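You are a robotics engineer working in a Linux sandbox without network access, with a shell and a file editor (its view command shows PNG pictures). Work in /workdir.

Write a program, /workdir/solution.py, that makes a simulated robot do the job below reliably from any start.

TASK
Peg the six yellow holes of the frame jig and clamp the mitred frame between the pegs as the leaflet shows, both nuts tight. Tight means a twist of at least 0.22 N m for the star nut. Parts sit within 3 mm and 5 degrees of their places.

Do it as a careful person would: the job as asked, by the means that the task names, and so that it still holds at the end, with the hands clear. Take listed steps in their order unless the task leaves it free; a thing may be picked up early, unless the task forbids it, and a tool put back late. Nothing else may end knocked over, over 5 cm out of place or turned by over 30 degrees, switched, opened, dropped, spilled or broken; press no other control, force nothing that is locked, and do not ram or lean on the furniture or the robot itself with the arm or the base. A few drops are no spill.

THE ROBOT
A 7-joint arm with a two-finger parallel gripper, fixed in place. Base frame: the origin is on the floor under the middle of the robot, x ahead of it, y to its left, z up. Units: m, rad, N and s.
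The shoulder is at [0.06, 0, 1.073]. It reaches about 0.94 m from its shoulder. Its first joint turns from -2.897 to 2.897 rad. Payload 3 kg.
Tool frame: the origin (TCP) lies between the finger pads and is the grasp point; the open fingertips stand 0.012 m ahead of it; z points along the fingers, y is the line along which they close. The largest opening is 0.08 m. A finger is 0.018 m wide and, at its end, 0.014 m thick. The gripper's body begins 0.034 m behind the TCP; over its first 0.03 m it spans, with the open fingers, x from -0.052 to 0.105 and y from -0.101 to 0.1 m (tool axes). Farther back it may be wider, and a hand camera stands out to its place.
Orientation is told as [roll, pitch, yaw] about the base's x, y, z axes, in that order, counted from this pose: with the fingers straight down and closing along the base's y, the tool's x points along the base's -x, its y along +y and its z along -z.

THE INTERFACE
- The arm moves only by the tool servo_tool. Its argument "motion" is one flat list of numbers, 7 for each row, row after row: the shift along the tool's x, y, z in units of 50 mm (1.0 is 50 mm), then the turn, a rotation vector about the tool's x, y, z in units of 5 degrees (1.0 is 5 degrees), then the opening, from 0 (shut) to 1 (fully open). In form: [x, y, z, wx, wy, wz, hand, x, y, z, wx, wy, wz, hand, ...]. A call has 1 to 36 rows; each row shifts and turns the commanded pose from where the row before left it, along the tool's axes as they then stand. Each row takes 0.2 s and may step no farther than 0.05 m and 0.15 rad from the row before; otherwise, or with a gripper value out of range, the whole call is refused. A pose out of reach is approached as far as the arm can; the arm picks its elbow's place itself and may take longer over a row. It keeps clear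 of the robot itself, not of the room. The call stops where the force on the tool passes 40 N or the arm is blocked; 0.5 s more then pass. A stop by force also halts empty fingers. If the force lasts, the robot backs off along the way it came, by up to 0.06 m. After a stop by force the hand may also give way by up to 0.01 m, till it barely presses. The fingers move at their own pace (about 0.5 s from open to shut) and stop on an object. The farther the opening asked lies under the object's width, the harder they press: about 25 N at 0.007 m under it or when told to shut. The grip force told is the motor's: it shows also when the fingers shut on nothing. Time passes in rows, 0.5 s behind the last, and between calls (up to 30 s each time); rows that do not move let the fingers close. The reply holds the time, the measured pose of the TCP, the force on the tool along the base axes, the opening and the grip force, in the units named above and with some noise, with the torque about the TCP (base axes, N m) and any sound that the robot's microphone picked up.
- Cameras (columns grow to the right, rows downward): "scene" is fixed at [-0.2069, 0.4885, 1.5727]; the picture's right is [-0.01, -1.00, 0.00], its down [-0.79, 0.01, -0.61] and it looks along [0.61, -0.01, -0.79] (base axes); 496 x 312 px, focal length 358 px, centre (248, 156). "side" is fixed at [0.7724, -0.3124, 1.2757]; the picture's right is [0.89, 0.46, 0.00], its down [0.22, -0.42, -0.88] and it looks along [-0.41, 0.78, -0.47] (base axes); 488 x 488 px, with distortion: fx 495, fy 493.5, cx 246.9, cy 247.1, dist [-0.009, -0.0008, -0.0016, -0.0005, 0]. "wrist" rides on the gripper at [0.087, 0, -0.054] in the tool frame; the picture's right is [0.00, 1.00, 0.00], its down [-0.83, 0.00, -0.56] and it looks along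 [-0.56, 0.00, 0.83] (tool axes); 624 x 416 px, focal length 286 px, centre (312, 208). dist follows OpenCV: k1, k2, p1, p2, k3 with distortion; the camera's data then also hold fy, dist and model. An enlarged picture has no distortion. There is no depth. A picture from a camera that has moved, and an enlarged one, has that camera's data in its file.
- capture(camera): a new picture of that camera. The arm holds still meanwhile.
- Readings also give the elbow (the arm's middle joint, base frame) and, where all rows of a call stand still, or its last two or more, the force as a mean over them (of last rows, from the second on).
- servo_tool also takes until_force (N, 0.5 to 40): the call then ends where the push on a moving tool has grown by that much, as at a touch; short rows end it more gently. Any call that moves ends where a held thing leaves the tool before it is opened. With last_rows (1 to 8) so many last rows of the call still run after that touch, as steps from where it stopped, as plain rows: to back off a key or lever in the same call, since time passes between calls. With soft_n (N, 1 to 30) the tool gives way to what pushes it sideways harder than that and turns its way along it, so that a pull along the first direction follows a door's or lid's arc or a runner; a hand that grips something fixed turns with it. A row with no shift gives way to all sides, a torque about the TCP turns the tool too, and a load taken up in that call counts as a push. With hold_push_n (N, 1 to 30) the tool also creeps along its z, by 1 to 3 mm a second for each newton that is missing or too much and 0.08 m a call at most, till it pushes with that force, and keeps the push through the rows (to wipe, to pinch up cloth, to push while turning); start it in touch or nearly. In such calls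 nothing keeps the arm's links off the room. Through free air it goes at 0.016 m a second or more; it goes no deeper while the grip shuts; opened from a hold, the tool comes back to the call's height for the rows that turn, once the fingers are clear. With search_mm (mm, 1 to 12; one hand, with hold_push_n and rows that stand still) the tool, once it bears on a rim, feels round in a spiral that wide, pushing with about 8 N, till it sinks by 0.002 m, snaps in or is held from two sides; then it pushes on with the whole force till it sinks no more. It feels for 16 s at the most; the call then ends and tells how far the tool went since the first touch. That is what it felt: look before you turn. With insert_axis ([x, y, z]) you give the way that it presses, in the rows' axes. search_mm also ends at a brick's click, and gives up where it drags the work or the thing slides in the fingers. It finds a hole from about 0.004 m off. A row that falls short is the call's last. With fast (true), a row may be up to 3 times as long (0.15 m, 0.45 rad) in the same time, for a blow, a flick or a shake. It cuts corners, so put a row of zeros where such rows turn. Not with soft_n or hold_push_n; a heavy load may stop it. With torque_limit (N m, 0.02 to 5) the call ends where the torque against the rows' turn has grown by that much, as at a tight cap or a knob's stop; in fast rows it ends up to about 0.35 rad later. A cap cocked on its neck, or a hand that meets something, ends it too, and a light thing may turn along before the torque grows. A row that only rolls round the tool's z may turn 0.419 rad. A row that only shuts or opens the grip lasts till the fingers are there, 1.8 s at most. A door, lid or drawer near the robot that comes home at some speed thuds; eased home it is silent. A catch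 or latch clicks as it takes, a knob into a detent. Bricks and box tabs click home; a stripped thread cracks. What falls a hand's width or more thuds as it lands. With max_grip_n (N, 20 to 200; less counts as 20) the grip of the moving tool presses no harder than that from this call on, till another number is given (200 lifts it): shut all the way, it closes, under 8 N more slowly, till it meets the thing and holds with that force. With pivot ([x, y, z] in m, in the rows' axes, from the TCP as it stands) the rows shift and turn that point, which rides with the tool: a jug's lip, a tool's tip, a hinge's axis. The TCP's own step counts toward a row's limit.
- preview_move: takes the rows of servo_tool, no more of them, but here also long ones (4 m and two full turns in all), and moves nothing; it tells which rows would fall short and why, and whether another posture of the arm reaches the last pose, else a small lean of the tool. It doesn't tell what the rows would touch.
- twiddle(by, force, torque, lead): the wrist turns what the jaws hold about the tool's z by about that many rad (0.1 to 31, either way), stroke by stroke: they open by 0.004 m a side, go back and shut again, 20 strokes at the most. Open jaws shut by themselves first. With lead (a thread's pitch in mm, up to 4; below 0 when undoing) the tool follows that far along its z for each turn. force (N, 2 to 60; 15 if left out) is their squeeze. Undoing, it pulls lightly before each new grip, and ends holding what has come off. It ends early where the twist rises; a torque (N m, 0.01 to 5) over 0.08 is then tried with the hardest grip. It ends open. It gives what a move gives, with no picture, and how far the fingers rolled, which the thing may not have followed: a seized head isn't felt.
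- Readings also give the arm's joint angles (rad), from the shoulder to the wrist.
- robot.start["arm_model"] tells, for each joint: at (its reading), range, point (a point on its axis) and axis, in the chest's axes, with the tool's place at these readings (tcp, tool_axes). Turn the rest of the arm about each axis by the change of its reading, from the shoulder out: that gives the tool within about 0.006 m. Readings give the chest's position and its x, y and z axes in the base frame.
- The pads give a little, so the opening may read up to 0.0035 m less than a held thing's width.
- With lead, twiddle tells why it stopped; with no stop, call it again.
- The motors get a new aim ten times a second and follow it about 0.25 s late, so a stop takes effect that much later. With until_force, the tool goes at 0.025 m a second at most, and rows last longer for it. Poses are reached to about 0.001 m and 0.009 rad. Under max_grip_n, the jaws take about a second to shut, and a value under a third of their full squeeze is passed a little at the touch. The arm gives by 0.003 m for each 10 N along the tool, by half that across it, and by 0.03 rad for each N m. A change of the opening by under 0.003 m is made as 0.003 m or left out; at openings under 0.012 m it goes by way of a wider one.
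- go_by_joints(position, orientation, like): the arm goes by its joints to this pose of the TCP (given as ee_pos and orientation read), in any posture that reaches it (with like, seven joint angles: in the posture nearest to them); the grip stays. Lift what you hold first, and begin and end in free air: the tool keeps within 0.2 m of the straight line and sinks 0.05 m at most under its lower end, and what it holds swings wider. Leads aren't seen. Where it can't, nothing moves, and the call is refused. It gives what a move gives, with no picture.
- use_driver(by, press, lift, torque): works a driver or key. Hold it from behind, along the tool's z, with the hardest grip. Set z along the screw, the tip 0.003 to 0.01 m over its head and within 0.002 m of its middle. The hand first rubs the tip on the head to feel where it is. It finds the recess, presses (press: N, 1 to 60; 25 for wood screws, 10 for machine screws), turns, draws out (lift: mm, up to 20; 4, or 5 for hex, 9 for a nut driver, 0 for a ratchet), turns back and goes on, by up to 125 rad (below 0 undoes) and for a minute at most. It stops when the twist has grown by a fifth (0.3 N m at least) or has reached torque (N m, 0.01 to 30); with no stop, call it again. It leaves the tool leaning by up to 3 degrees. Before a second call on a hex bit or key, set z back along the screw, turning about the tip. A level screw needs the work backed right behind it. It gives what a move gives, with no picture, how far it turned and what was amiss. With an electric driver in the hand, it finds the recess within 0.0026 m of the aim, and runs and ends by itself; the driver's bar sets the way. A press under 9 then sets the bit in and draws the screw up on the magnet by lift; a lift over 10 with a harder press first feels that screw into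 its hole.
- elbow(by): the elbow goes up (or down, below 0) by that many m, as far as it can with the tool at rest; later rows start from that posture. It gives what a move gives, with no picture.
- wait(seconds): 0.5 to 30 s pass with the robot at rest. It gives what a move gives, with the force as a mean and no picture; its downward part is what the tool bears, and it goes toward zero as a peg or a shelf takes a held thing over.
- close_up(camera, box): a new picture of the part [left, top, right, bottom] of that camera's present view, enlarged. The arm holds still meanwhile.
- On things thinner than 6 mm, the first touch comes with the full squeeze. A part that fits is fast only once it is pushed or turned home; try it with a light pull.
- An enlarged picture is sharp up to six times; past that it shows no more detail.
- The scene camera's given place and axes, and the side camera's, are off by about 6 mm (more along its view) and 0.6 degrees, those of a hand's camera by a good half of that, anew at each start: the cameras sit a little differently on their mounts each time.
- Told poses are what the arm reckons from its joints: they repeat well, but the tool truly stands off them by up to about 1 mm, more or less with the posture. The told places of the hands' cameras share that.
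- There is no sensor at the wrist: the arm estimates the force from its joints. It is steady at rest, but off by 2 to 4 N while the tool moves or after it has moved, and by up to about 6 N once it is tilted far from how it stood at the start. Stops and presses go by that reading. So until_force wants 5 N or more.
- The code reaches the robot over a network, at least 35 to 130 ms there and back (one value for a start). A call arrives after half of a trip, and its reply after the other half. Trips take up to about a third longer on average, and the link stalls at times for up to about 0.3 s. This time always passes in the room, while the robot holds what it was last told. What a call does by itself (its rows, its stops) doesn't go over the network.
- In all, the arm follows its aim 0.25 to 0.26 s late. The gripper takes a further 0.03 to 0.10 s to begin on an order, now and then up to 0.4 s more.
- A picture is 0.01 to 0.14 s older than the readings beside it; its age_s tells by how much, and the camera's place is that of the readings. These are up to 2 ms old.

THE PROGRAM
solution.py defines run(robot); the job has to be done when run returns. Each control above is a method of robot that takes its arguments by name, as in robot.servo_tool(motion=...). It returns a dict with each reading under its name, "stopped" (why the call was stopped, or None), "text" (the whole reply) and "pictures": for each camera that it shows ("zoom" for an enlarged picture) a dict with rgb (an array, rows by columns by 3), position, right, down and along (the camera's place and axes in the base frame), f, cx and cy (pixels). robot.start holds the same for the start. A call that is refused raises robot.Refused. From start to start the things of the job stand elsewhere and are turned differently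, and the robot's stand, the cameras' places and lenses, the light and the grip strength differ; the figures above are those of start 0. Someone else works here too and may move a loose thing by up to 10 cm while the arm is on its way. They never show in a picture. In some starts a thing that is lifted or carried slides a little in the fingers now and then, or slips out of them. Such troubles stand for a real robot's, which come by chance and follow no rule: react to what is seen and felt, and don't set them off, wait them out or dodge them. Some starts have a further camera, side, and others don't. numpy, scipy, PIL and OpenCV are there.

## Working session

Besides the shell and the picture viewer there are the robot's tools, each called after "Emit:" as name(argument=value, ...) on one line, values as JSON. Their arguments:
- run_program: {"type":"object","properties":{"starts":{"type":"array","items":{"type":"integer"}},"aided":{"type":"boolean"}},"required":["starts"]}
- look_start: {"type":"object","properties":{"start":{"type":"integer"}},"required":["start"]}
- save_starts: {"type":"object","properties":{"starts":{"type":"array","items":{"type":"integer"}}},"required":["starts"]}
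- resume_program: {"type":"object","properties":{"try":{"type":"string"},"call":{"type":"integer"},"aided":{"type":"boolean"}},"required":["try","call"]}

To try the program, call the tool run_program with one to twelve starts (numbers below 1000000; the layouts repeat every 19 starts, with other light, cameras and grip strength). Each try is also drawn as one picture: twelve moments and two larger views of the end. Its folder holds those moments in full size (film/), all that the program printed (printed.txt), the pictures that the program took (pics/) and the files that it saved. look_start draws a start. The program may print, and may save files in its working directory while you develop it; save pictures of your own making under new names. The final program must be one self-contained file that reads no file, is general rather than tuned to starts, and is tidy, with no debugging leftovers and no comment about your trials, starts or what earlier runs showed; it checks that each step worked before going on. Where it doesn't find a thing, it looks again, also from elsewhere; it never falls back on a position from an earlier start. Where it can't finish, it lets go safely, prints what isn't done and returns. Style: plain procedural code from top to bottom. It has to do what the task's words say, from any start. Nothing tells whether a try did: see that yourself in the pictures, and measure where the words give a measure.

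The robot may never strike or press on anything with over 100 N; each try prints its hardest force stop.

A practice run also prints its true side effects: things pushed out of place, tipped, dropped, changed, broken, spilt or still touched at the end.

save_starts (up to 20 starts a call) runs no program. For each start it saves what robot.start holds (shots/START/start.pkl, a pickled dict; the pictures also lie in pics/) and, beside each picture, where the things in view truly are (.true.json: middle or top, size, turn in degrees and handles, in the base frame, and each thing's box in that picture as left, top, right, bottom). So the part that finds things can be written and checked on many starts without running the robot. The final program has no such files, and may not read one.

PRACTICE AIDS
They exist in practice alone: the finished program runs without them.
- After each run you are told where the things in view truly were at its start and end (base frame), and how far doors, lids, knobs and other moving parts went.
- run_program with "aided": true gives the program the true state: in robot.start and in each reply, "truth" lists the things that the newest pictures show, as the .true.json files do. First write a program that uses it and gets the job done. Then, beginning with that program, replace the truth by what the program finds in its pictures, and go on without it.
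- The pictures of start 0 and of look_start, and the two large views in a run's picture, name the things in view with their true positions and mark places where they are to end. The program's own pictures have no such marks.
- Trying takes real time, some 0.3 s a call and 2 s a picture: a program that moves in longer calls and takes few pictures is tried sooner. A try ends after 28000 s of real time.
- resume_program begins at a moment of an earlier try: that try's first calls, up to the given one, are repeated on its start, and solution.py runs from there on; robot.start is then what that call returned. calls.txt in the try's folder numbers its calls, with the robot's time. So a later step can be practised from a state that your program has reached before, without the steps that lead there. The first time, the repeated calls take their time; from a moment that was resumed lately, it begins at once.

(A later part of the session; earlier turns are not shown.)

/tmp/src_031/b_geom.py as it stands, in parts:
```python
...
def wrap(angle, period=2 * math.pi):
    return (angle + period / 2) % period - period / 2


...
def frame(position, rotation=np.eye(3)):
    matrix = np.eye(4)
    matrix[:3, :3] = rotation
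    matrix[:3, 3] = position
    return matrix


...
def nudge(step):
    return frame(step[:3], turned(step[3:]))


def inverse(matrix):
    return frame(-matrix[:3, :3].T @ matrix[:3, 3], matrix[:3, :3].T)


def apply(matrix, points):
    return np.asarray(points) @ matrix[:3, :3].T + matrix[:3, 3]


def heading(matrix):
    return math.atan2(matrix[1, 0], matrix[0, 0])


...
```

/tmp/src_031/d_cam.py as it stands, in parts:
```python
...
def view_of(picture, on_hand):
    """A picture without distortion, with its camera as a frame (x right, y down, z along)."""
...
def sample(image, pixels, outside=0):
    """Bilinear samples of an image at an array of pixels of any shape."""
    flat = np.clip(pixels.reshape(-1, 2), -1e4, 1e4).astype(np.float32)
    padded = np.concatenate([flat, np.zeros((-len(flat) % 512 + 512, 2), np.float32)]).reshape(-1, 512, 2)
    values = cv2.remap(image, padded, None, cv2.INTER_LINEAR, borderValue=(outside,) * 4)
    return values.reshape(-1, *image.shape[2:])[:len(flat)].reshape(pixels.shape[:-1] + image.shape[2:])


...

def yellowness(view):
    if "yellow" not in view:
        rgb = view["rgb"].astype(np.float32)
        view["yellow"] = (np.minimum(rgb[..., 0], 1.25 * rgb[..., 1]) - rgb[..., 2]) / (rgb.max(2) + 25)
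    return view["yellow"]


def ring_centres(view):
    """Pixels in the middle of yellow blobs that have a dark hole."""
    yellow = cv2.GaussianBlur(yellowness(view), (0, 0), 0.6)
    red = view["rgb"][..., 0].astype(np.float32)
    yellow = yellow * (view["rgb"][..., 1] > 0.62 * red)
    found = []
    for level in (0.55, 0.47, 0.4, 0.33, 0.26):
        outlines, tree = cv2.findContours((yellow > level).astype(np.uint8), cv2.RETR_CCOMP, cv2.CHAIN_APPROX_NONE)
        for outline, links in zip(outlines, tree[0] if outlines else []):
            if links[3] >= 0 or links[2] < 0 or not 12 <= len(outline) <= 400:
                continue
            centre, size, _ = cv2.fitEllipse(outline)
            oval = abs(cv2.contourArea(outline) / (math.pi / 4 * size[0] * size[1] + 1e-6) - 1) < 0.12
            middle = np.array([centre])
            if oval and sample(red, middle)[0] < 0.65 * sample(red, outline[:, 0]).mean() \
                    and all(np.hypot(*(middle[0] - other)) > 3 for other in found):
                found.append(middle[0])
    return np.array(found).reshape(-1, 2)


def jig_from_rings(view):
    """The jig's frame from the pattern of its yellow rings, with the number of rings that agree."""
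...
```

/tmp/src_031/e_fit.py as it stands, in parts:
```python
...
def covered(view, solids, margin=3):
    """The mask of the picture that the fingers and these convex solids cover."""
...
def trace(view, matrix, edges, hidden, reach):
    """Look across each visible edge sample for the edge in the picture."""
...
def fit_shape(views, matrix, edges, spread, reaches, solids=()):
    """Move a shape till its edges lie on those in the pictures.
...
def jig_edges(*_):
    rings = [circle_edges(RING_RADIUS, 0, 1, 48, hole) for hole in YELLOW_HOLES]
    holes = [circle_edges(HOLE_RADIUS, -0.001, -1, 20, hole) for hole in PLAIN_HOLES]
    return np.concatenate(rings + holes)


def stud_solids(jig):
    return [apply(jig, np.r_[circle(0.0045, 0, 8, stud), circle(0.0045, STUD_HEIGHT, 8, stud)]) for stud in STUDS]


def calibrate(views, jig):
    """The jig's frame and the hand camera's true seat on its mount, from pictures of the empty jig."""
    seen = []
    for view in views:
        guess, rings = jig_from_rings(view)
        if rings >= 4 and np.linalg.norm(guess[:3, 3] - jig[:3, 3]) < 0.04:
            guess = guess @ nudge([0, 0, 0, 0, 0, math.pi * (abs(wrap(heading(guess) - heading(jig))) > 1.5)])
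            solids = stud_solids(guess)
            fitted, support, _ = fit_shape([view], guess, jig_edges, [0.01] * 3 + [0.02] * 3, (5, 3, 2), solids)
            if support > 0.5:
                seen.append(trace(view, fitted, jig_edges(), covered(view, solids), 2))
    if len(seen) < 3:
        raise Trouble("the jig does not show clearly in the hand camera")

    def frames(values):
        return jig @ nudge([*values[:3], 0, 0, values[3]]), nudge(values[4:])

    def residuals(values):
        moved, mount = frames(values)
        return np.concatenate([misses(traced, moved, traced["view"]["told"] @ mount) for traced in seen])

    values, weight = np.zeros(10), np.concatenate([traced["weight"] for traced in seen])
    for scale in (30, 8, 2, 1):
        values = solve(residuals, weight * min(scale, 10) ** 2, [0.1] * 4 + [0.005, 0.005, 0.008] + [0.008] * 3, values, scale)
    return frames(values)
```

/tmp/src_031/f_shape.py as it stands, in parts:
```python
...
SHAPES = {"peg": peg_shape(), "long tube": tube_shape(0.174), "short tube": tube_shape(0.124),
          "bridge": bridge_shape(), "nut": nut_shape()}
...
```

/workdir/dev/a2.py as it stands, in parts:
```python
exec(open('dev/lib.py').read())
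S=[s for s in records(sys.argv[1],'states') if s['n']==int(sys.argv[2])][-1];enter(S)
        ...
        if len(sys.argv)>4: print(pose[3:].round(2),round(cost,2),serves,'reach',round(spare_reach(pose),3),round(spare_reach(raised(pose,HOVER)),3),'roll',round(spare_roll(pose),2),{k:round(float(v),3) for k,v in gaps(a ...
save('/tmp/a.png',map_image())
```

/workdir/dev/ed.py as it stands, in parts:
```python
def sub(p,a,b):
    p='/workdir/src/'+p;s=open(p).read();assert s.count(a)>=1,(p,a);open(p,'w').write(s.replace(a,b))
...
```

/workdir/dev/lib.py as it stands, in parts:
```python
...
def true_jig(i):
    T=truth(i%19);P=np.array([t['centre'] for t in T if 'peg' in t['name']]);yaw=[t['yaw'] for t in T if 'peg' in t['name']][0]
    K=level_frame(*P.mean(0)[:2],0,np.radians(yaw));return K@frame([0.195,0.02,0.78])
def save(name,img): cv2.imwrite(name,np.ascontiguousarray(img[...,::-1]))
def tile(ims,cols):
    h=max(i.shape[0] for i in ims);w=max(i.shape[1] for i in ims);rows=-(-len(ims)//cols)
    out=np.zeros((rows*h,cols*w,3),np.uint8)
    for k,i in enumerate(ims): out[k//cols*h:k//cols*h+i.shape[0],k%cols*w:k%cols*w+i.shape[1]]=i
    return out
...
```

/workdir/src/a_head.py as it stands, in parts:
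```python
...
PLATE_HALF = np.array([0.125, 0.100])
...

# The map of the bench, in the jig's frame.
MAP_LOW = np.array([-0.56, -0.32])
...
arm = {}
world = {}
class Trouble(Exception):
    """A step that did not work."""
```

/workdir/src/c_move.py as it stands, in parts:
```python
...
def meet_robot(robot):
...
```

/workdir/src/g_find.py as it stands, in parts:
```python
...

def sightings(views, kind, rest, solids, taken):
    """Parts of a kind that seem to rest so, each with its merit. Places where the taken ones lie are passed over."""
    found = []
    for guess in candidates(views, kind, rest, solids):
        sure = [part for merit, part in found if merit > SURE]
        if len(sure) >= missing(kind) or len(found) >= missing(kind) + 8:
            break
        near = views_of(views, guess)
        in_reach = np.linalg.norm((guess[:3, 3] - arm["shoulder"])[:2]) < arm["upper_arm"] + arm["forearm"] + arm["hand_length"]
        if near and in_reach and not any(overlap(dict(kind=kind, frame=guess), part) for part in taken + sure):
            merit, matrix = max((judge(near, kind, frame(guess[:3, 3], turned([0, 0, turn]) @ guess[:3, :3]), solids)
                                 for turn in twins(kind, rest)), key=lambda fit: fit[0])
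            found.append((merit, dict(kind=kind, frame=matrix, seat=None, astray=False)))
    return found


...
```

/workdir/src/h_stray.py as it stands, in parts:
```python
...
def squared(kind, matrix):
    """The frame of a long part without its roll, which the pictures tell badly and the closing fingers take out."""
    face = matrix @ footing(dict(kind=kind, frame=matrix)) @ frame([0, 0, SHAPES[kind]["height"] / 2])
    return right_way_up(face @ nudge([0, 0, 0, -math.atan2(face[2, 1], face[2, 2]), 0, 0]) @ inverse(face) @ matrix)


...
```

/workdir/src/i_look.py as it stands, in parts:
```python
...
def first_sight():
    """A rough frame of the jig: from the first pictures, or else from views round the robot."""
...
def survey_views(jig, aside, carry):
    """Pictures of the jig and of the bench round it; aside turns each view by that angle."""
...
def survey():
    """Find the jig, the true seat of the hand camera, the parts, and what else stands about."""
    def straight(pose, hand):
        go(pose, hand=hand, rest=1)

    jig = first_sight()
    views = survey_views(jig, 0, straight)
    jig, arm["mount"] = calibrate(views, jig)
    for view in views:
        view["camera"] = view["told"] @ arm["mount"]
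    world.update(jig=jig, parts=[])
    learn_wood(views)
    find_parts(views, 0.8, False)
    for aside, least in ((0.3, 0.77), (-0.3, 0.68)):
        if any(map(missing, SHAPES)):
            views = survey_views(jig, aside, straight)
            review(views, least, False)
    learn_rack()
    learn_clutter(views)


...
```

Emit:
save_starts(starts=[220,221,222,223,224,225,226,227,228,229,230,231,232,233,234,235,236,237,238,239])

```text
shots/220: start.pkl, pics/000_scene.true.json, pics/000_wrist.true.json, pics/000_side.true.json
shots/221: start.pkl, pics/000_scene.true.json, pics/000_wrist.true.json, pics/000_side.true.json
shots/222: start.pkl, pics/000_scene.true.json, pics/000_wrist.true.json, pics/000_side.true.json
shots/223: start.pkl, pics/000_scene.true.json, pics/000_wrist.true.json, pics/000_side.true.json
shots/224: start.pkl, pics/000_scene.true.json, pics/000_wrist.true.json, pics/000_side.true.json
shots/225: start.pkl, pics/000_scene.true.json, pics/000_wrist.true.json, pics/000_side.true.json
shots/226: start.pkl, pics/000_scene.true.json, pics/000_wrist.true.json, pics/000_side.true.json
shots/227: start.pkl, pics/000_scene.true.json, pics/000_wrist.true.json, pics/000_side.true.json
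shots/228: start.pkl, pics/000_scene.true.json, pics/000_wrist.true.json, pics/000_side.true.json
shots/229: start.pkl, pics/000_scene.true.json, pics/000_wrist.true.json, pics/000_side.true.json
shots/230: start.pkl, pics/000_scene.true.json, pics/000_wrist.true.json, pics/000_side.true.json
shots/231: start.pkl, pics/000_scene.true.json, pics/000_wrist.true.json, pics/000_side.true.json
shots/232: start.pkl, pics/000_scene.true.json, pics/000_wrist.true.json, pics/000_side.true.json
shots/233: start.pkl, pics/000_scene.true.json, pics/000_wrist.true.json, pics/000_side.true.json
shots/234: start.pkl, pics/000_scene.true.json, pics/000_wrist.true.json, pics/000_side.true.json
shots/235: start.pkl, pics/000_scene.true.json, pics/000_wrist.true.json, pics/000_side.true.json
shots/236: start.pkl, pics/000_scene.true.json, pics/000_wrist.true.json, pics/000_side.true.json
shots/237: start.pkl, pics/000_scene.true.json, pics/000_wrist.true.json, pics/000_side.true.json
shots/238: start.pkl, pics/000_scene.true.json, pics/000_wrist.true.json, pics/000_side.true.json
shots/239: start.pkl, pics/000_scene.true.json, pics/000_wrist.true.json, pics/000_side.true.json
```

Emit:
save_starts(starts=[240,241,242,243,244,245,246,247,248,249,250,251,252,253,254,255,256,257,258,259])

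```text
shots/240: start.pkl, pics/000_scene.true.json, pics/000_wrist.true.json, pics/000_side.true.json
shots/241: start.pkl, pics/000_scene.true.json, pics/000_wrist.true.json, pics/000_side.true.json
shots/242: start.pkl, pics/000_scene.true.json, pics/000_wrist.true.json, pics/000_side.true.json
shots/243: start.pkl, pics/000_scene.true.json, pics/000_wrist.true.json, pics/000_side.true.json
shots/244: start.pkl, pics/000_scene.true.json, pics/000_wrist.true.json, pics/000_side.true.json
shots/245: start.pkl, pics/000_scene.true.json, pics/000_wrist.true.json, pics/000_side.true.json
shots/246: start.pkl, pics/000_scene.true.json, pics/000_wrist.true.json, pics/000_side.true.json
shots/247: start.pkl, pics/000_scene.true.json, pics/000_wrist.true.json, pics/000_side.true.json
shots/248: start.pkl, pics/000_scene.true.json, pics/000_wrist.true.json, pics/000_side.true.json
shots/249: start.pkl, pics/000_scene.true.json, pics/000_wrist.true.json, pics/000_side.true.json
shots/250: start.pkl, pics/000_scene.true.json, pics/000_wrist.true.json, pics/000_side.true.json
shots/251: start.pkl, pics/000_scene.true.json, pics/000_wrist.true.json, pics/000_side.true.json
shots/252: start.pkl, pics/000_scene.true.json, pics/000_wrist.true.json, pics/000_side.true.json
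shots/253: start.pkl, pics/000_scene.true.json, pics/000_wrist.true.json, pics/000_side.true.json
shots/254: start.pkl, pics/000_scene.true.json, pics/000_wrist.true.json, pics/000_side.true.json
shots/255: start.pkl, pics/000_scene.true.json, pics/000_wrist.true.json, pics/000_side.true.json
shots/256: start.pkl, pics/000_scene.true.json, pics/000_wrist.true.json, pics/000_side.true.json
shots/257: start.pkl, pics/000_scene.true.json, pics/000_wrist.true.json, pics/000_side.true.json
shots/258: start.pkl, pics/000_scene.true.json, pics/000_wrist.true.json, pics/000_side.true.json
shots/259: start.pkl, pics/000_scene.true.json, pics/000_wrist.true.json, pics/000_side.true.json
```

Emit:
save_starts(starts=[260,261,262,263,264,265,266,267,268,269,270,271,272,273,274,275,276,277,278,279])

```text
shots/260: start.pkl, pics/000_scene.true.json, pics/000_wrist.true.json, pics/000_side.true.json
shots/261: start.pkl, pics/000_scene.true.json, pics/000_wrist.true.json, pics/000_side.true.json
shots/262: start.pkl, pics/000_scene.true.json, pics/000_wrist.true.json, pics/000_side.true.json
shots/263: start.pkl, pics/000_scene.true.json, pics/000_wrist.true.json, pics/000_side.true.json
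shots/264: start.pkl, pics/000_scene.true.json, pics/000_wrist.true.json, pics/000_side.true.json
shots/265: start.pkl, pics/000_scene.true.json, pics/000_wrist.true.json, pics/000_side.true.json
shots/266: start.pkl, pics/000_scene.true.json, pics/000_wrist.true.json, pics/000_side.true.json
shots/267: start.pkl, pics/000_scene.true.json, pics/000_wrist.true.json, pics/000_side.true.json
shots/268: start.pkl, pics/000_scene.true.json, pics/000_wrist.true.json, pics/000_side.true.json
shots/269: start.pkl, pics/000_scene.true.json, pics/000_wrist.true.json, pics/000_side.true.json
shots/270: start.pkl, pics/000_scene.true.json, pics/000_wrist.true.json, pics/000_side.true.json
shots/271: start.pkl, pics/000_scene.true.json, pics/000_wrist.true.json, pics/000_side.true.json
shots/272: start.pkl, pics/000_scene.true.json, pics/000_wrist.true.json, pics/000_side.true.json
shots/273: start.pkl, pics/000_scene.true.json, pics/000_wrist.true.json, pics/000_side.true.json
shots/274: start.pkl, pics/000_scene.true.json, pics/000_wrist.true.json, pics/000_side.true.json
shots/275: start.pkl, pics/000_scene.true.json, pics/000_wrist.true.json, pics/000_side.true.json
shots/276: start.pkl, pics/000_scene.true.json, pics/000_wrist.true.json, pics/000_side.true.json
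shots/277: start.pkl, pics/000_scene.true.json, pics/000_wrist.true.json, pics/000_side.true.json
shots/278: start.pkl, pics/000_scene.true.json, pics/000_wrist.true.json, pics/000_side.true.json
shots/279: start.pkl, pics/000_scene.true.json, pics/000_wrist.true.json, pics/000_side.true.json
```

Emit:
save_starts(starts=[280,281,282,283,284,285,286,287,288,289,290,291,292,293,294,295,296,297,298,299])

```text
shots/280: start.pkl, pics/000_scene.true.json, pics/000_wrist.true.json, pics/000_side.true.json
shots/281: start.pkl, pics/000_scene.true.json, pics/000_wrist.true.json, pics/000_side.true.json
shots/282: start.pkl, pics/000_scene.true.json, pics/000_wrist.true.json, pics/000_side.true.json
shots/283: start.pkl, pics/000_scene.true.json, pics/000_wrist.true.json, pics/000_side.true.json
shots/284: start.pkl, pics/000_scene.true.json, pics/000_wrist.true.json, pics/000_side.true.json
shots/285: start.pkl, pics/000_scene.true.json, pics/000_wrist.true.json, pics/000_side.true.json
shots/286: start.pkl, pics/000_scene.true.json, pics/000_wrist.true.json, pics/000_side.true.json
shots/287: start.pkl, pics/000_scene.true.json, pics/000_wrist.true.json, pics/000_side.true.json
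shots/288: start.pkl, pics/000_scene.true.json, pics/000_wrist.true.json, pics/000_side.true.json
shots/289: start.pkl, pics/000_scene.true.json, pics/000_wrist.true.json, pics/000_side.true.json
shots/290: start.pkl, pics/000_scene.true.json, pics/000_wrist.true.json, pics/000_side.true.json
shots/291: start.pkl, pics/000_scene.true.json, pics/000_wrist.true.json, pics/000_side.true.json
shots/292: start.pkl, pics/000_scene.true.json, pics/000_wrist.true.json, pics/000_side.true.json
shots/293: start.pkl, pics/000_scene.true.json, pics/000_wrist.true.json, pics/000_side.true.json
shots/294: start.pkl, pics/000_scene.true.json, pics/000_wrist.true.json, pics/000_side.true.json
shots/295: start.pkl, pics/000_scene.true.json, pics/000_wrist.true.json, pics/000_side.true.json
shots/296: start.pkl, pics/000_scene.true.json, pics/000_wrist.true.json, pics/000_side.true.json
shots/297: start.pkl, pics/000_scene.true.json, pics/000_wrist.true.json, pics/000_side.true.json
shots/298: start.pkl, pics/000_scene.true.json, pics/000_wrist.true.json, pics/000_side.true.json
shots/299: start.pkl, pics/000_scene.true.json, pics/000_wrist.true.json, pics/000_side.true.json
```

Emit:
save_starts(starts=[300,301,302,303,304,305,306,307,308,309,310,311,312,313,314,315,316,317,318,319])

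```text
shots/300: start.pkl, pics/000_scene.true.json, pics/000_wrist.true.json, pics/000_side.true.json
shots/301: start.pkl, pics/000_scene.true.json, pics/000_wrist.true.json, pics/000_side.true.json
shots/302: start.pkl, pics/000_scene.true.json, pics/000_wrist.true.json, pics/000_side.true.json
shots/303: start.pkl, pics/000_scene.true.json, pics/000_wrist.true.json, pics/000_side.true.json
shots/304: start.pkl, pics/000_scene.true.json, pics/000_wrist.true.json, pics/000_side.true.json
shots/305: start.pkl, pics/000_scene.true.json, pics/000_wrist.true.json, pics/000_side.true.json
shots/306: start.pkl, pics/000_scene.true.json, pics/000_wrist.true.json, pics/000_side.true.json
shots/307: start.pkl, pics/000_scene.true.json, pics/000_wrist.true.json, pics/000_side.true.json
shots/308: start.pkl, pics/000_scene.true.json, pics/000_wrist.true.json, pics/000_side.true.json
shots/309: start.pkl, pics/000_scene.true.json, pics/000_wrist.true.json, pics/000_side.true.json
shots/310: start.pkl, pics/000_scene.true.json, pics/000_wrist.true.json, pics/000_side.true.json
shots/311: start.pkl, pics/000_scene.true.json, pics/000_wrist.true.json, pics/000_side.true.json
shots/312: start.pkl, pics/000_scene.true.json, pics/000_wrist.true.json, pics/000_side.true.json
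shots/313: start.pkl, pics/000_scene.true.json, pics/000_wrist.true.json, pics/000_side.true.json
shots/314: start.pkl, pics/000_scene.true.json, pics/000_wrist.true.json, pics/000_side.true.json
shots/315: start.pkl, pics/000_scene.true.json, pics/000_wrist.true.json, pics/000_side.true.json
shots/316: start.pkl, pics/000_scene.true.json, pics/000_wrist.true.json, pics/000_side.true.json
shots/317: start.pkl, pics/000_scene.true.json, pics/000_wrist.true.json, pics/000_side.true.json
shots/318: start.pkl, pics/000_scene.true.json, pics/000_wrist.true.json, pics/000_side.true.json
shots/319: start.pkl, pics/000_scene.true.json, pics/000_wrist.true.json, pics/000_side.true.json
```

Emit:
save_starts(starts=[320,321,322,323,324,325,326,327,328,329,330,331,332,333,334,335,336,337,338,339])

```text
shots/320: start.pkl, pics/000_scene.true.json, pics/000_wrist.true.json, pics/000_side.true.json
shots/321: start.pkl, pics/000_scene.true.json, pics/000_wrist.true.json, pics/000_side.true.json
shots/322: start.pkl, pics/000_scene.true.json, pics/000_wrist.true.json, pics/000_side.true.json
shots/323: start.pkl, pics/000_scene.true.json, pics/000_wrist.true.json, pics/000_side.true.json
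shots/324: start.pkl, pics/000_scene.true.json, pics/000_wrist.true.json, pics/000_side.true.json
shots/325: start.pkl, pics/000_scene.true.json, pics/000_wrist.true.json, pics/000_side.true.json
shots/326: start.pkl, pics/000_scene.true.json, pics/000_wrist.true.json, pics/000_side.true.json
shots/327: start.pkl, pics/000_scene.true.json, pics/000_wrist.true.json, pics/000_side.true.json
shots/328: start.pkl, pics/000_scene.true.json, pics/000_wrist.true.json, pics/000_side.true.json
shots/329: start.pkl, pics/000_scene.true.json, pics/000_wrist.true.json, pics/000_side.true.json
shots/330: start.pkl, pics/000_scene.true.json, pics/000_wrist.true.json, pics/000_side.true.json
shots/331: start.pkl, pics/000_scene.true.json, pics/000_wrist.true.json, pics/000_side.true.json
shots/332: start.pkl, pics/000_scene.true.json, pics/000_wrist.true.json, pics/000_side.true.json
shots/333: start.pkl, pics/000_scene.true.json, pics/000_wrist.true.json, pics/000_side.true.json
shots/334: start.pkl, pics/000_scene.true.json, pics/000_wrist.true.json, pics/000_side.true.json
shots/335: start.pkl, pics/000_scene.true.json, pics/000_wrist.true.json, pics/000_side.true.json
shots/336: start.pkl, pics/000_scene.true.json, pics/000_wrist.true.json, pics/000_side.true.json
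shots/337: start.pkl, pics/000_scene.true.json, pics/000_wrist.true.json, pics/000_side.true.json
shots/338: start.pkl, pics/000_scene.true.json, pics/000_wrist.true.json, pics/000_side.true.json
shots/339: start.pkl, pics/000_scene.true.json, pics/000_wrist.true.json, pics/000_side.true.json
```

Emit:
save_starts(starts=[340,341,342,343,344,345,346,347,348,349,350,351,352,353,354,355,356,357,358,37])

```text
shots/340: start.pkl, pics/000_scene.true.json, pics/000_wrist.true.json, pics/000_side.true.json
shots/341: start.pkl, pics/000_scene.true.json, pics/000_wrist.true.json, pics/000_side.true.json
shots/342: start.pkl, pics/000_scene.true.json, pics/000_wrist.true.json, pics/000_side.true.json
shots/343: start.pkl, pics/000_scene.true.json, pics/000_wrist.true.json, pics/000_side.true.json
shots/344: start.pkl, pics/000_scene.true.json, pics/000_wrist.true.json, pics/000_side.true.json
shots/345: start.pkl, pics/000_scene.true.json, pics/000_wrist.true.json, pics/000_side.true.json
shots/346: start.pkl, pics/000_scene.true.json, pics/000_wrist.true.json, pics/000_side.true.json
shots/347: start.pkl, pics/000_scene.true.json, pics/000_wrist.true.json, pics/000_side.true.json
shots/348: start.pkl, pics/000_scene.true.json, pics/000_wrist.true.json, pics/000_side.true.json
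shots/349: start.pkl, pics/000_scene.true.json, pics/000_wrist.true.json, pics/000_side.true.json
shots/350: start.pkl, pics/000_scene.true.json, pics/000_wrist.true.json, pics/000_side.true.json
shots/351: start.pkl, pics/000_scene.true.json, pics/000_wrist.true.json, pics/000_side.true.json
shots/352: start.pkl, pics/000_scene.true.json, pics/000_wrist.true.json, pics/000_side.true.json
shots/353: start.pkl, pics/000_scene.true.json, pics/000_wrist.true.json, pics/000_side.true.json
shots/354: start.pkl, pics/000_scene.true.json, pics/000_wrist.true.json, pics/000_side.true.json
shots/355: start.pkl, pics/000_scene.true.json, pics/000_wrist.true.json, pics/000_side.true.json
shots/356: start.pkl, pics/000_scene.true.json, pics/000_wrist.true.json, pics/000_side.true.json
shots/357: start.pkl, pics/000_scene.true.json, pics/000_wrist.true.json, pics/000_side.true.json
shots/358: start.pkl, pics/000_scene.true.json, pics/000_wrist.true.json, pics/000_side.true.json
shots/37: start.pkl, pics/000_scene.true.json, pics/000_wrist.true.json, pics/000_side.true.json
```

```bash
cd /workdir; cat > dev/a3.py <<'E'
exec(open('dev/lib.py').read())
import os
rows=[];ims={}
for s in sorted(map(int,os.listdir('shots'))):
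    st=pickle.load(open(f'shots/{s}/start.pkl','rb'));im=st['pictures']['wrist']['rgb'];ims[s]=im
    f=im.astype(np.float32)
    fin=np.r_[f[365:400,95:125].reshape(-1,3),f[365:400,500:530].reshape(-1,3)];fin=np.median(fin,0)
    g=f.mean(2);noise=np.median(np.abs(g-cv2.GaussianBlur(g,(0,0),1.0)))
    gr=np.hypot(cv2.Sobel(g,-1,1,0),cv2.Sobel(g,-1,0,1));g2=cv2.GaussianBlur(g,(0,0),2);gr2=np.hypot(cv2.Sobel(g2,-1,1,0),cv2.Sobel(g2,-1,0,1))
    rows.append((s,np.log(fin[0]/fin[1]),np.log(fin[2]/fin[1]),fin.mean(),np.median(g),noise,np.percentile(gr,99.5)/np.percentile(gr2,99.5),(f.max(2)>250).mean()))
R=np.array(rows);names='r/g b/g finger median noise sharp sat'.split();ex=[]
for k,n in enumerate(names,1):
    o=np.argsort(R[:,k]);print(n,np.percentile(R[:,k],[0,5,25,50,75,95,100]).round(2),'low',R[o[:4],0].astype(int),'high',R[o[-4:][::-1],0].astype(int));ex+=[int(R[o[0],0]),int(R[o[-1],0])]
print(R[R[:,0]==37].round(2))
ex=list(dict.fromkeys(ex))[:12];print(ex)
out=[]
for s in ex:
    im=cv2.resize(ims[s],None,fx=.6,fy=.6,interpolation=cv2.INTER_AREA);cv2.putText(im,str(s),(5,25),0,.8,(0,255,0),2);out.append(im)
save('/tmp/a.png',tile(out,4));pickle.dump(R,open('dev/casts.pkl','wb'))
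E
python dev/a3.py
```

```text
r/g [-0.19 -0.1  -0.05 -0.03 -0.    0.06  0.43] low [ 12 328 342 307] high [ 37 246 284 295]
b/g [-0.24 -0.03  0.02  0.05  0.08  0.12  0.15] low [ 37 295 356 316] high [310 342 210 254]
finger [ 60.    85.5  116.5  145.67 170.17 210.05 252.33] low [311 356 348 316] high [221 239 225 339]
median [38.33 48.   57.   65.33 73.17 83.7  92.67] low [ 12  13 290 323] high [224 299 287 338]
noise [0.49 0.57 0.68 0.92 1.27 1.52 1.75] low [329 317 257 253] high [336  15 271 356]
sharp [1.78 1.94 2.19 2.4  2.7  3.03 3.39] low [302 226  16 284] high [291 293 213 356]
sat [0.   0.   0.   0.   0.   0.01 0.05] low [0 3 7 9] high [339 221 239 336]
[[37.    0.43 -0.24 90.   58.    0.61  2.23  0.01]]
[12, 37, 310, 311, 221, 224, 329, 336, 302, 291, 0, 339]
```

View /tmp/a.png

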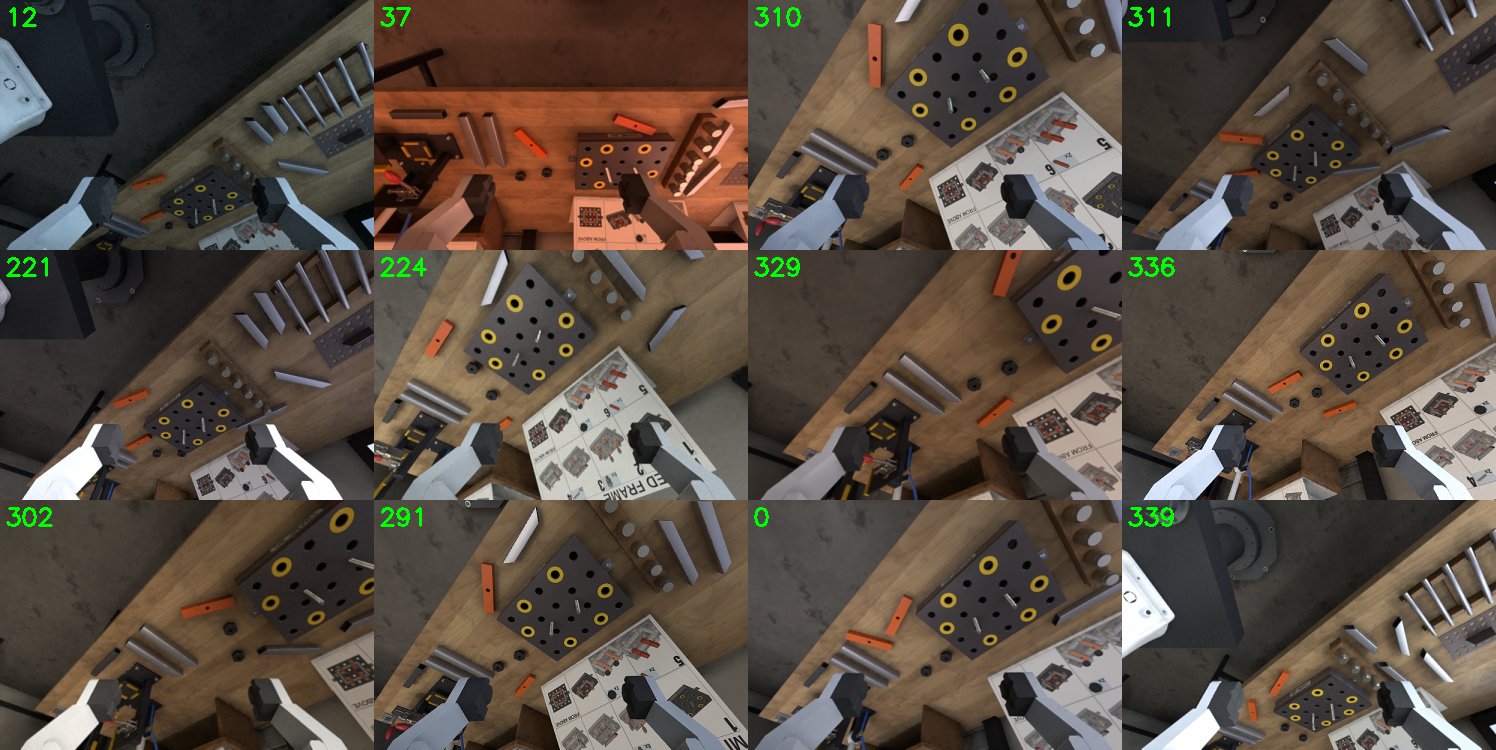

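```bash
cd /workdir; cat > dev/a4.py <<'E'
exec(open('dev/lib.py').read())
import os
old=ring_centres
def new(view):
    red, green, blue = cv2.GaussianBlur(view["rgb"].astype(np.float32), (0, 0), 0.6).transpose(2, 0, 1)
    yellow = np.log((green + OFF) / (blue + OFF)) + 0.5*np.log((red + OFF) / (blue + OFF))
    found = []
    for level in np.median(yellow) + LEVELS:
        outlines, tree = cv2.findContours((yellow > level).astype(np.uint8), cv2.RETR_CCOMP, cv2.CHAIN_APPROX_NONE)
        for outline, links in zip(outlines, tree[0] if outlines else []):
            if links[3] >= 0 or links[2] < 0 or not 12 <= len(outline) <= 400:
                continue
            centre, size, _ = cv2.fitEllipse(outline)
            oval = abs(cv2.contourArea(outline) / (math.pi / 4 * size[0] * size[1] + 1e-6) - 1) < 0.12
            middle = np.array([centre])
            if oval and sample(red, middle)[0] < 0.65 * sample(red, outline[:, 0]).mean() \
                    and all(np.hypot(*(middle[0] - other)) > 3 for other in found):
                found.append(middle[0])
    return np.array(found).reshape(-1, 2)
D=[]
for s in sorted(map(int,os.listdir('shots')))[::int(sys.argv[1])]+[37]:
    st=pickle.load(open(f'shots/{s}/start.pkl','rb'));meet_robot(type('R',(),dict(start=st)))
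    D.append((s,[view_of(p,c=='wrist') for c,p in st['pictures'].items()],list(st['pictures']),true_jig(s),dict(arm)))
def score(f,gain):
    global ring_centres;ring_centres=f;ok={};bad=0;none=[];cnt=[]
    for s,V,C,J,A in D:
        arm.update(A);any_=False
        for v,c in zip(V,C):
            v=dict(v,rgb=np.clip(v['rgb']*np.array(gain),0,255).astype(np.uint8));cnt.append(len(f(v)))
            g,n=jig_from_rings(v)
            if n>=4:
                good=np.linalg.norm((g-J)[:3,3])<0.06 and abs(wrap(heading(g)-heading(J)))<0.1
                ok[c]=ok.get(c,0)+good;bad+=not good;any_|=good
        if not any_: none.append(s)
    return ok,'bad',bad,'none',len(none),none[:8],'max',max(cnt)
print(len(D))
for gain in ((1,1,1),(1.3,.9,.7),(.7,.9,1.3),(.75,1.1,.75)):
    print(gain,'old',*score(old,gain))
    for OFF,LEVELS in eval(sys.argv[2]): print('   new',OFF,LEVELS.round(2)[[0,-1]],*score(new,gain))
E
time python dev/a4.py 3 "[(25,np.arange(1.0,0,-0.1)),(40,np.arange(0.8,0,-0.08)),(15,np.arange(1.2,0,-0.12))]"
```

```text
61
(1, 1, 1) old {'scene': 61, 'wrist': 57, 'side': 49} bad 0 none 0 [] max 11
   new 25 [1.  0.1] {'scene': 57, 'wrist': 55, 'side': 22} bad 0 none 0 [] max 9
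   new 40 [0.8  0.08] {'scene': 60, 'wrist': 57, 'side': 31} bad 0 none 0 [] max 8
   new 15 [1.2  0.12] {'scene': 54, 'wrist': 55, 'side': 12} bad 0 none 0 [] max 9
(1.3, 0.9, 0.7) old {'side': 3, 'wrist': 3, 'scene': 5} bad 0 none 50 [3, 6, 9, 15, 18, 201, 204, 207] max 7
   new 25 [1.  0.1] {'scene': 60, 'wrist': 57, 'side': 39} bad 0 none 0 [] max 9
   new 40 [0.8  0.08] {'scene': 61, 'wrist': 58, 'side': 46} bad 0 none 0 [] max 9
   new 15 [1.2  0.12] {'scene': 59, 'wrist': 57, 'side': 29} bad 0 none 0 [] max 8
(0.7, 0.9, 1.3) old {'scene': 21, 'wrist': 37} bad 0 none 18 [12, 201, 204, 210, 216, 228, 234, 258] max 7
   new 25 [1.  0.1] {'scene': 50, 'wrist': 54, 'side': 9} bad 0 none 1 [333] max 9
   new 40 [0.8  0.08] {'scene': 52, 'wrist': 56, 'side': 7} bad 0 none 1 [333] max 11
   new 15 [1.2  0.12] {'scene': 45, 'wrist': 53, 'side': 6} bad 0 none 1 [333] max 12
(0.75, 1.1, 0.75) old {'scene': 60, 'wrist': 56, 'side': 29} bad 0 none 0 [] max 8
   new 25 [1.  0.1] {'scene': 59, 'wrist': 57, 'side': 34} bad 0 none 0 [] max 8
   new 40 [0.8  0.08] {'scene': 61, 'wrist': 58, 'side': 41} bad 0 none 0 [] max 9
   new 15 [1.2  0.12] {'scene': 59, 'wrist': 57, 'side': 28} bad 0 none 0 [] max 9
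real	2m8.179s
user	2m3.958s
sys	0m12.421s
```

```bash
cd /workdir; python - <<'E'
s=open('dev/a4.py').read()
a=s.index('def new');b=s.index('D=[]')
s=s[:a]+'''def new(view):
    rgb = view["rgb"].astype(np.float32)
    cast = rgb.mean((0, 1)) / OFF
    red, green, blue = (rgb * np.float32(cast.mean() / cast)).transpose(2, 0, 1)
    yellow = cv2.GaussianBlur((np.minimum(red, 1.25 * green) - blue) / (np.maximum(red, green) + 25), (0, 0), 0.6)
    found = []
    for level in LEVELS:
        outlines, tree = cv2.findContours((yellow > level).astype(np.uint8), cv2.RETR_CCOMP, cv2.CHAIN_APPROX_NONE)
        for outline, links in zip(outlines, tree[0] if outlines else []):
            if links[3] >= 0 or links[2] < 0 or not 12 <= len(outline) <= 400:
                continue
            centre, size, _ = cv2.fitEllipse(outline)
            oval = abs(cv2.contourArea(outline) / (math.pi / 4 * size[0] * size[1] + 1e-6) - 1) < 0.12
            middle = np.array([centre])
            if oval and sample(red, middle)[0] < 0.65 * sample(red, outline[:, 0]).mean() \\
                    and all(np.hypot(*(middle[0] - other)) > 3 for other in found):
                found.append(middle[0])
    return np.array(found).reshape(-1, 2)
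'''+s[b:]
s=s.replace("    print(gain,'old',*score(old,gain))\n","    print(gain)\n")
open('dev/a4.py','w').write(s)
E
time python dev/a4.py 3 "[(np.ones(3),np.arange(0.5,0.05,-0.06)),(np.array([1.1,1,.9]),np.arange(0.55,0.15,-0.06))]"
```

```text
61
(1, 1, 1)
   new [1. 1. 1.] [0.5  0.08] {'scene': 61, 'wrist': 56, 'side': 32} bad 0 none 0 [] max 8
   new [1.1 1.  0.9] [0.55 0.19] {'scene': 61, 'wrist': 57, 'side': 40} bad 0 none 0 [] max 8
(1.3, 0.9, 0.7)
   new [1. 1. 1.] [0.5  0.08] {'scene': 61, 'wrist': 56, 'side': 35} bad 0 none 0 [] max 8
   new [1.1 1.  0.9] [0.55 0.19] {'scene': 61, 'wrist': 57, 'side': 43} bad 0 none 0 [] max 8
(0.7, 0.9, 1.3)
   new [1. 1. 1.] [0.5  0.08] {'scene': 61, 'wrist': 56, 'side': 31} bad 0 none 0 [] max 9
   new [1.1 1.  0.9] [0.55 0.19] {'scene': 61, 'wrist': 57, 'side': 41} bad 0 none 0 [] max 8
(0.75, 1.1, 0.75)
   new [1. 1. 1.] [0.5  0.08] {'scene': 61, 'wrist': 56, 'side': 33} bad 0 none 0 [] max 8
   new [1.1 1.  0.9] [0.55 0.19] {'scene': 61, 'wrist': 57, 'side': 41} bad 0 none 0 [] max 8
real	1m15.595s
user	1m11.846s
sys	0m5.895s
```

```bash
cd /workdir; cat > /tmp/e.py <<'E'
exec(open('dev/ed.py').read())
s=open('src/d_cam.py').read()
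a=s.index('def yellowness');b=s.index('def ring_centres')
open('src/d_cam.py','w').write(s[:a]+s[b:])
sub('d_cam.py','''    """Pixels in the middle of yellow blobs that have a dark hole."""
    yellow = cv2.GaussianBlur(yellowness(view), (0, 0), 0.6)
    red = view["rgb"][..., 0].astype(np.float32)
    yellow = yellow * (view["rgb"][..., 1] > 0.62 * red)
    found = []
    for level in (0.55, 0.47, 0.4, 0.33, 0.26):
''','''    """Pixels in the middle of yellow blobs that have a dark hole, whatever the colour of the light."""
    cast = view["rgb"].mean((0, 1)) / USUAL_TINT
    red, green, blue = np.float32(view["rgb"] * cast.mean() / cast).transpose(2, 0, 1)
    yellow = cv2.GaussianBlur((np.minimum(red, 1.25 * green) - blue) / (np.maximum(red, green) + 25), (0, 0), 0.6)
    found = []
    for level in np.arange(0.55, 0.1, -0.06):
''')
sub('a_head.py','''# The map of the bench''','''# The mean red, green and blue of a picture of the bench in white light, relative to one another.
USUAL_TINT = np.array([1.1, 1.0, 0.9])

# The map of the bench''')
s=open('src/e_fit.py').read()
a=s.index('def calibrate');b=s.index('    def frames(values)')
s=s[:a]+'''def jig_traces(views, jig):
    """The jig's edges in those of the views that show it clearly, near this rough frame."""
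    seen = []
    for view in views:
        guess, rings = jig_from_rings(view)
        if rings >= 4 and np.linalg.norm(guess[:3, 3] - jig[:3, 3]) < 0.06:
            guess = guess @ nudge([0, 0, 0, 0, 0, math.pi * (abs(wrap(heading(guess) - heading(jig))) > 1.5)])
            solids = stud_solids(guess)
            fitted, support, _ = fit_shape([view], guess, jig_edges, [0.01] * 3 + [0.02] * 3, (5, 3, 2), solids)
            if support > 0.5:
                seen.append(trace(view, fitted, jig_edges(), covered(view, solids), 2))
    return seen


def calibrate(seen, jig):
    """The jig's frame and the hand camera's true seat on its mount, from the edges of the empty jig in several views."""
'''+s[b:]
open('src/e_fit.py','w').write(s)
sub('i_look.py','''    jig = first_sight()
    views = survey_views(jig, 0, straight)
    jig, arm["mount"] = calibrate(views, jig)
''','''    jig, seen = first_sight(), []
    for aside in (0, 0.15, -0.15):
        if len(seen) < 3:
            views = survey_views(jig, aside, straight)
            seen += jig_traces(views, jig)
    if len(seen) < 3:
        raise Trouble("the jig does not show clearly in the hand camera")
    jig, arm["mount"] = calibrate(seen, jig)
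''')
sub('g_find.py','''def sightings(views''','''def can_rest(kind, matrix):
    """Tells whether a place on the bench is within the arm's reach and clear of the jig's plate."""
    outline = apply(inverse(world["jig"]) @ matrix, SHAPES[kind]["points"])[:, :2]
    in_reach = np.linalg.norm((matrix[:3, 3] - arm["shoulder"])[:2]) < arm["upper_arm"] + arm["forearm"] + arm["hand_length"]
    return in_reach and (np.abs(outline) - PLATE_HALF).max(1).min() > -0.006


def sightings(views''')
sub('g_find.py','''        in_reach = np.linalg.norm((guess[:3, 3] - arm["shoulder"])[:2]) < arm["upper_arm"] + arm["forearm"] + arm["hand_length"]
        if near and in_reach and not any(''','''        if near and can_rest(kind, guess) and not any(''')
E
python /tmp/e.py; grep -n yellowness src/*; cat > solution.py <<'E'
import numpy as np
def run(robot):
    def go(n,d,**k):
        r=robot.servo_tool(motion=[d[0]/50,d[1]/50,d[2]/50,0,0,0,0.375]*n,**k);print(n,d,k,r['t'],r['ee_pos'],r['contact_force'],r['ft_torque'],r['stopped'] and r['stopped'][:70]);return r
    print(robot.start['ee_pos'],robot.start['contact_force'])
    for i in range(12):
        r=go(2,(0,1.5,0))
        if r['stopped']: break
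E
```

```text
(no output)
```

Emit:
resume_program(try="036_start44", call=161)

```text
start 44: the program ran to its end; ended at 267 s after 12 calls; force stops 0; side effects: layup tube2 is still touched; picture: runs/045_start44/film.png
truly, at the start (base frame, m): locating peg middle [0.191, 0.453, 0.772], turned -45.0 degrees; locating peg middle [0.225, 0.486, 0.772], turned -45.0 degrees; locating peg middle [0.259, 0.52, 0.772], turned -45.0 degrees; locating peg middle [0.293, 0.554, 0.772], turned -45.0 degrees; locating peg middle [0.327, 0.588, 0.772], turned -45.0 degrees; locating peg middle [0.361, 0.622, 0.772], turned -45.0 degrees; long mitred tube middle [0.304, 0.651, 0.75], turned 43.0 degrees; long mitred tube middle [0.277, 0.708, 0.75], turned 42.0 degrees; short mitred tube middle [0.28, 0.333, 0.75], turned -39.0 degrees; short mitred tube middle [0.127, 0.562, 0.75], turned 59.0 degrees; clamp bridge middle [0.734, 0.281, 0.748], turned -123.0 degrees; clamp bridge middle [0.382, 0.242, 0.748], turned 79.0 degrees; star nut middle [0.586, 0.286, 0.751], turned -36.0 degrees; star nut middle [0.632, 0.213, 0.751], turned -32.0 degrees; grill rod middle [0.088, 0.619, 0.76], turned 45.0 degrees; grill rod middle [0.06, 0.647, 0.76], turned 45.0 degrees
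truly, at the end (base frame, m): locating peg middle [0.481, 0.325, 0.788], turned -45.0 degrees; locating peg middle [0.41, 0.325, 0.788], turned -44.0 degrees; locating peg middle [0.375, 0.502, 0.788], turned -45.0 degrees; locating peg middle [0.516, 0.432, 0.788], turned -45.0 degrees; locating peg middle [0.339, 0.396, 0.788], turned -45.0 degrees; locating peg middle [0.446, 0.502, 0.788], turned -45.0 degrees; long mitred tube middle [0.39, 0.378, 0.79], turned -45.0 degrees; long mitred tube middle [0.465, 0.451, 0.79], turned 135.0 degrees; short mitred tube middle [0.252, 0.356, 0.75], turned -39.0 degrees; short mitred tube middle [0.482, 0.359, 0.79], turned 45.0 degrees; clamp bridge middle [0.734, 0.281, 0.748], turned -123.0 degrees; clamp bridge middle [0.382, 0.242, 0.748], turned 79.0 degrees; star nut middle [0.586, 0.286, 0.751], turned -36.0 degrees; star nut middle [0.632, 0.213, 0.751], turned -32.0 degrees; grill rod middle [0.088, 0.619, 0.76], turned 45.0 degrees; grill rod middle [0.06, 0.647, 0.76], turned 45.0 degrees
truly, parts that move: left fixture clamp lever turns from 0 (shut) to 98 (open) degrees: 98 at the start, 98 to 98 on the way, 98 at the end; left fixture clamp plunger slides from -1 (shut) to 14 (open) mm: 12.1 at the start, 12.1 to 12.1 on the way, 12.1 at the end
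[0.2787, 0.3326, 0.7722] [-1.0, -2.7, 7.4]
2 (0, 1.5, 0) {} 255.8 [0.2769, 0.3348, 0.772] [1.9, -2.3, 3.6] [-0.01, 0.18, -0.15] None
2 (0, 1.5, 0) {} 256.8 [0.2749, 0.3364, 0.7721] [2.1, -3.5, 5.6] [0.25, -0.12, -0.04] None
2 (0, 1.5, 0) {} 257.8 [0.2731, 0.3376, 0.7719] [2.3, -4.3, 5.6] [0.13, 0.04, -0.06] None
2 (0, 1.5, 0) {} 258.8 [0.2703, 0.3401, 0.772] [1.6, -3.2, 3.8] [0.32, -0.13, -0.21] None
2 (0, 1.5, 0) {} 259.8 [0.2674, 0.342, 0.772] [1.5, -2.8, 3.0] [0.12, -0.09, 0.01] None
2 (0, 1.5, 0) {} 260.8 [0.2655, 0.3434, 0.7721] [2.1, -2.6, 3.4] [0.17, -0.04, 0.0] None
2 (0, 1.5, 0) {} 261.8 [0.2631, 0.3456, 0.7721] [2.2, -3.4, 3.2] [0.15, -0.02, 0.15] None
2 (0, 1.5, 0) {} 262.8 [0.2606, 0.347, 0.772] [3.5, -2.7, 3.5] [0.09, -0.02, 0.14] None
2 (0, 1.5, 0) {} 263.8 [0.2577, 0.3498, 0.7721] [2.6, -2.1, 3.2] [0.15, -0.19, -0.04] None
2 (0, 1.5, 0) {} 264.8 [0.2555, 0.3511, 0.7722] [2.1, -2.8, 1.7] [0.13, 0.04, 0.04] None
2 (0, 1.5, 0) {} 265.8 [0.2532, 0.3529, 0.772] [3.4, -3.1, 2.7] [0.17, 0.23, -0.09] None
2 (0, 1.5, 0) {} 266.8 [0.2508, 0.3552, 0.7724] [3.7, -2.4, 3.9] [0.03, 0.08, 0.14] None
```

```bash
cd /workdir; cat > solution.py <<'E'
import numpy as np
def run(robot):
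    def go(n,d,**k):
        return robot.servo_tool(motion=[d[0]/50,d[1]/50,d[2]/50,0,0,0,0.375]*n,**k)
    home=np.array(robot.start['ee_pos']);yaw=robot.start['orientation'][2]
    X=np.array([-np.cos(yaw),-np.sin(yaw),0]);Y=np.array([-np.sin(yaw),np.cos(yaw),0])
    r=robot.start
    for name,step,push,hold in (('3mm hold7',3,7,1),('1.5mm hold7',1.5,7,1),('3mm hold4',3,4,1),('3mm plain7',3,7,0),('3mm plain4',3,4,0),('6mm hold7',6,7,1)):
        stops=0;out=[]
        for i in range(10):
            r=go(5,(0,0,0),hold_push_n=push)
            goal=home+(Y*0.04+X*0.012*(i%4==0) if i%2==0 else 0)
            d=goal-np.array(r['ee_pos']);d=np.array([d@X,d@Y,0])*1000;n=int(min(36,max(1,np.linalg.norm(d)/step)))
            r=go(n,d/n,**(dict(hold_push_n=push) if hold else {}))
            stops+=bool(r['stopped']);out.append((r['stopped'][11:18]+r['stopped'][-110:-95] if r['stopped'] else '')+str(r['contact_force'][2]))
        print(name,stops,out)
E
```

```text
(no output)
```

Emit:
resume_program(try="036_start44", call=161)

```text
start 44: the program ran to its end; ended at 490 s after 120 calls; force stops 37, the hardest at 40 N; side effects: none; picture: runs/046_start44/film.png
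truly, at the start (base frame, m): locating peg middle [0.191, 0.453, 0.772], turned -45.0 degrees; locating peg middle [0.225, 0.486, 0.772], turned -45.0 degrees; locating peg middle [0.259, 0.52, 0.772], turned -45.0 degrees; locating peg middle [0.293, 0.554, 0.772], turned -45.0 degrees; locating peg middle [0.327, 0.588, 0.772], turned -45.0 degrees; locating peg middle [0.361, 0.622, 0.772], turned -45.0 degrees; long mitred tube middle [0.304, 0.651, 0.75], turned 43.0 degrees; long mitred tube middle [0.277, 0.708, 0.75], turned 42.0 degrees; short mitred tube middle [0.28, 0.333, 0.75], turned -39.0 degrees; short mitred tube middle [0.127, 0.562, 0.75], turned 59.0 degrees; clamp bridge middle [0.734, 0.281, 0.748], turned -123.0 degrees; clamp bridge middle [0.382, 0.242, 0.748], turned 79.0 degrees; star nut middle [0.586, 0.286, 0.751], turned -36.0 degrees; star nut middle [0.632, 0.213, 0.751], turned -32.0 degrees; grill rod middle [0.088, 0.619, 0.76], turned 45.0 degrees; grill rod middle [0.06, 0.647, 0.76], turned 45.0 degrees
truly, at the end (base frame, m): locating peg middle [0.481, 0.325, 0.788], turned -45.0 degrees; locating peg middle [0.41, 0.325, 0.788], turned -44.0 degrees; locating peg middle [0.375, 0.502, 0.788], turned -45.0 degrees; locating peg middle [0.516, 0.432, 0.788], turned -45.0 degrees; locating peg middle [0.339, 0.396, 0.788], turned -45.0 degrees; locating peg middle [0.446, 0.502, 0.788], turned -45.0 degrees; long mitred tube middle [0.39, 0.378, 0.79], turned -45.0 degrees; long mitred tube middle [0.465, 0.451, 0.79], turned 135.0 degrees; short mitred tube middle [0.278, 0.359, 0.75], turned -39.0 degrees; short mitred tube middle [0.482, 0.359, 0.79], turned 45.0 degrees; clamp bridge middle [0.734, 0.281, 0.748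], turned -123.0 degrees; clamp bridge middle [0.382, 0.242, 0.748], turned 79.0 degrees; star nut middle [0.586, 0.286, 0.751], turned -36.0 degrees; star nut middle [0.632, 0.213, 0.751], turned -32.0 degrees; grill rod middle [0.088, 0.619, 0.76], turned 45.0 degrees; grill rod middle [0.06, 0.647, 0.76], turned 45.0 degrees
3mm hold7 2 ['6.0', 'row 8: ol passed its l-0.8', '9.0', '8.6', '10.2', '5.8', 'row 12:ol passed its l0.8', '6.0', '7.4', '6.9']
1.5mm hold7 2 ['7.8', 'row 26:ol passed its l0.8', '5.8', '5.3', '5.4', '7.0', '8.3', '7.0', '5.1', 'row 15:ol passed its l0.8']
3mm hold4 6 ['row 4: ol passed its l-0.1', 'row 7: ol passed its l3.2', '5.9', 'row 5: ol passed its l0.3', '4.5', '3.3', '1.0', 'row 10:ol passed its l0.8', 'row 5: ol passed its l0.4', 'row 2: ol passed its l4.5']
3mm plain7 7 ['row 4: ol passed its l0.5', 'row 3: ol passed its l-0.3', 'row 3: ol passed its l-0.9', 'row 3: ol passed its l0.3', 'row 3: ol passed its l-0.4', '0.6', '-0.4', 'row 4: ol passed its l0.0', '9.1', 'row 4: ol passed its l2.0']
3mm plain4 8 ['row 1: ol passed its l0.8', 'row 3: ol passed its l0.7', 'row 2: ol passed its l3.5', 'row 4: ol passed its l4.8', '0.2', 'row 2: ol passed its l0.7', 'row 3: ol passed its l2.0', 'row 2: ol passed its l0.5', '6.1', 'row 6: ol passed its l2.8']
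6mm hold7 10 ['row 2: ol passed its l0.1', 'row 4: ol passed its l1.5', 'row 3: ol passed its l2.3', 'row 2: ol passed its l0.4', 'row 2: ol passed its l0.1', 'row 2: ol passed its l2.0', 'row 1: ol passed its l0.8', 'row 2: ol passed its l2.7', 'row 2: ol passed its l0.5', 'row 2: ol passed its l1.4']
```

```bash
cd /workdir; grep -oh "passed its limit at [0-9]* N" runs/*/log.txt | sort | uniq -c; sed -i "s/for name,step,push,hold in .*/for name,step,push,hold in (('3mm hold14',3,14,1),('1.5mm hold14',1.5,14,1),('3mm hold10',3,10,1),('1.5mm hold10',1.5,10,1),('1.1mm hold7',1.1,7,1)):/; s/range(10)/range(14)/; s/+r\['stopped'\]\[-110:-95\]//" solution.py
```

```text
     32 passed its limit at 40 N
      1 passed its limit at 50 N
      1 passed its limit at 58 N
```

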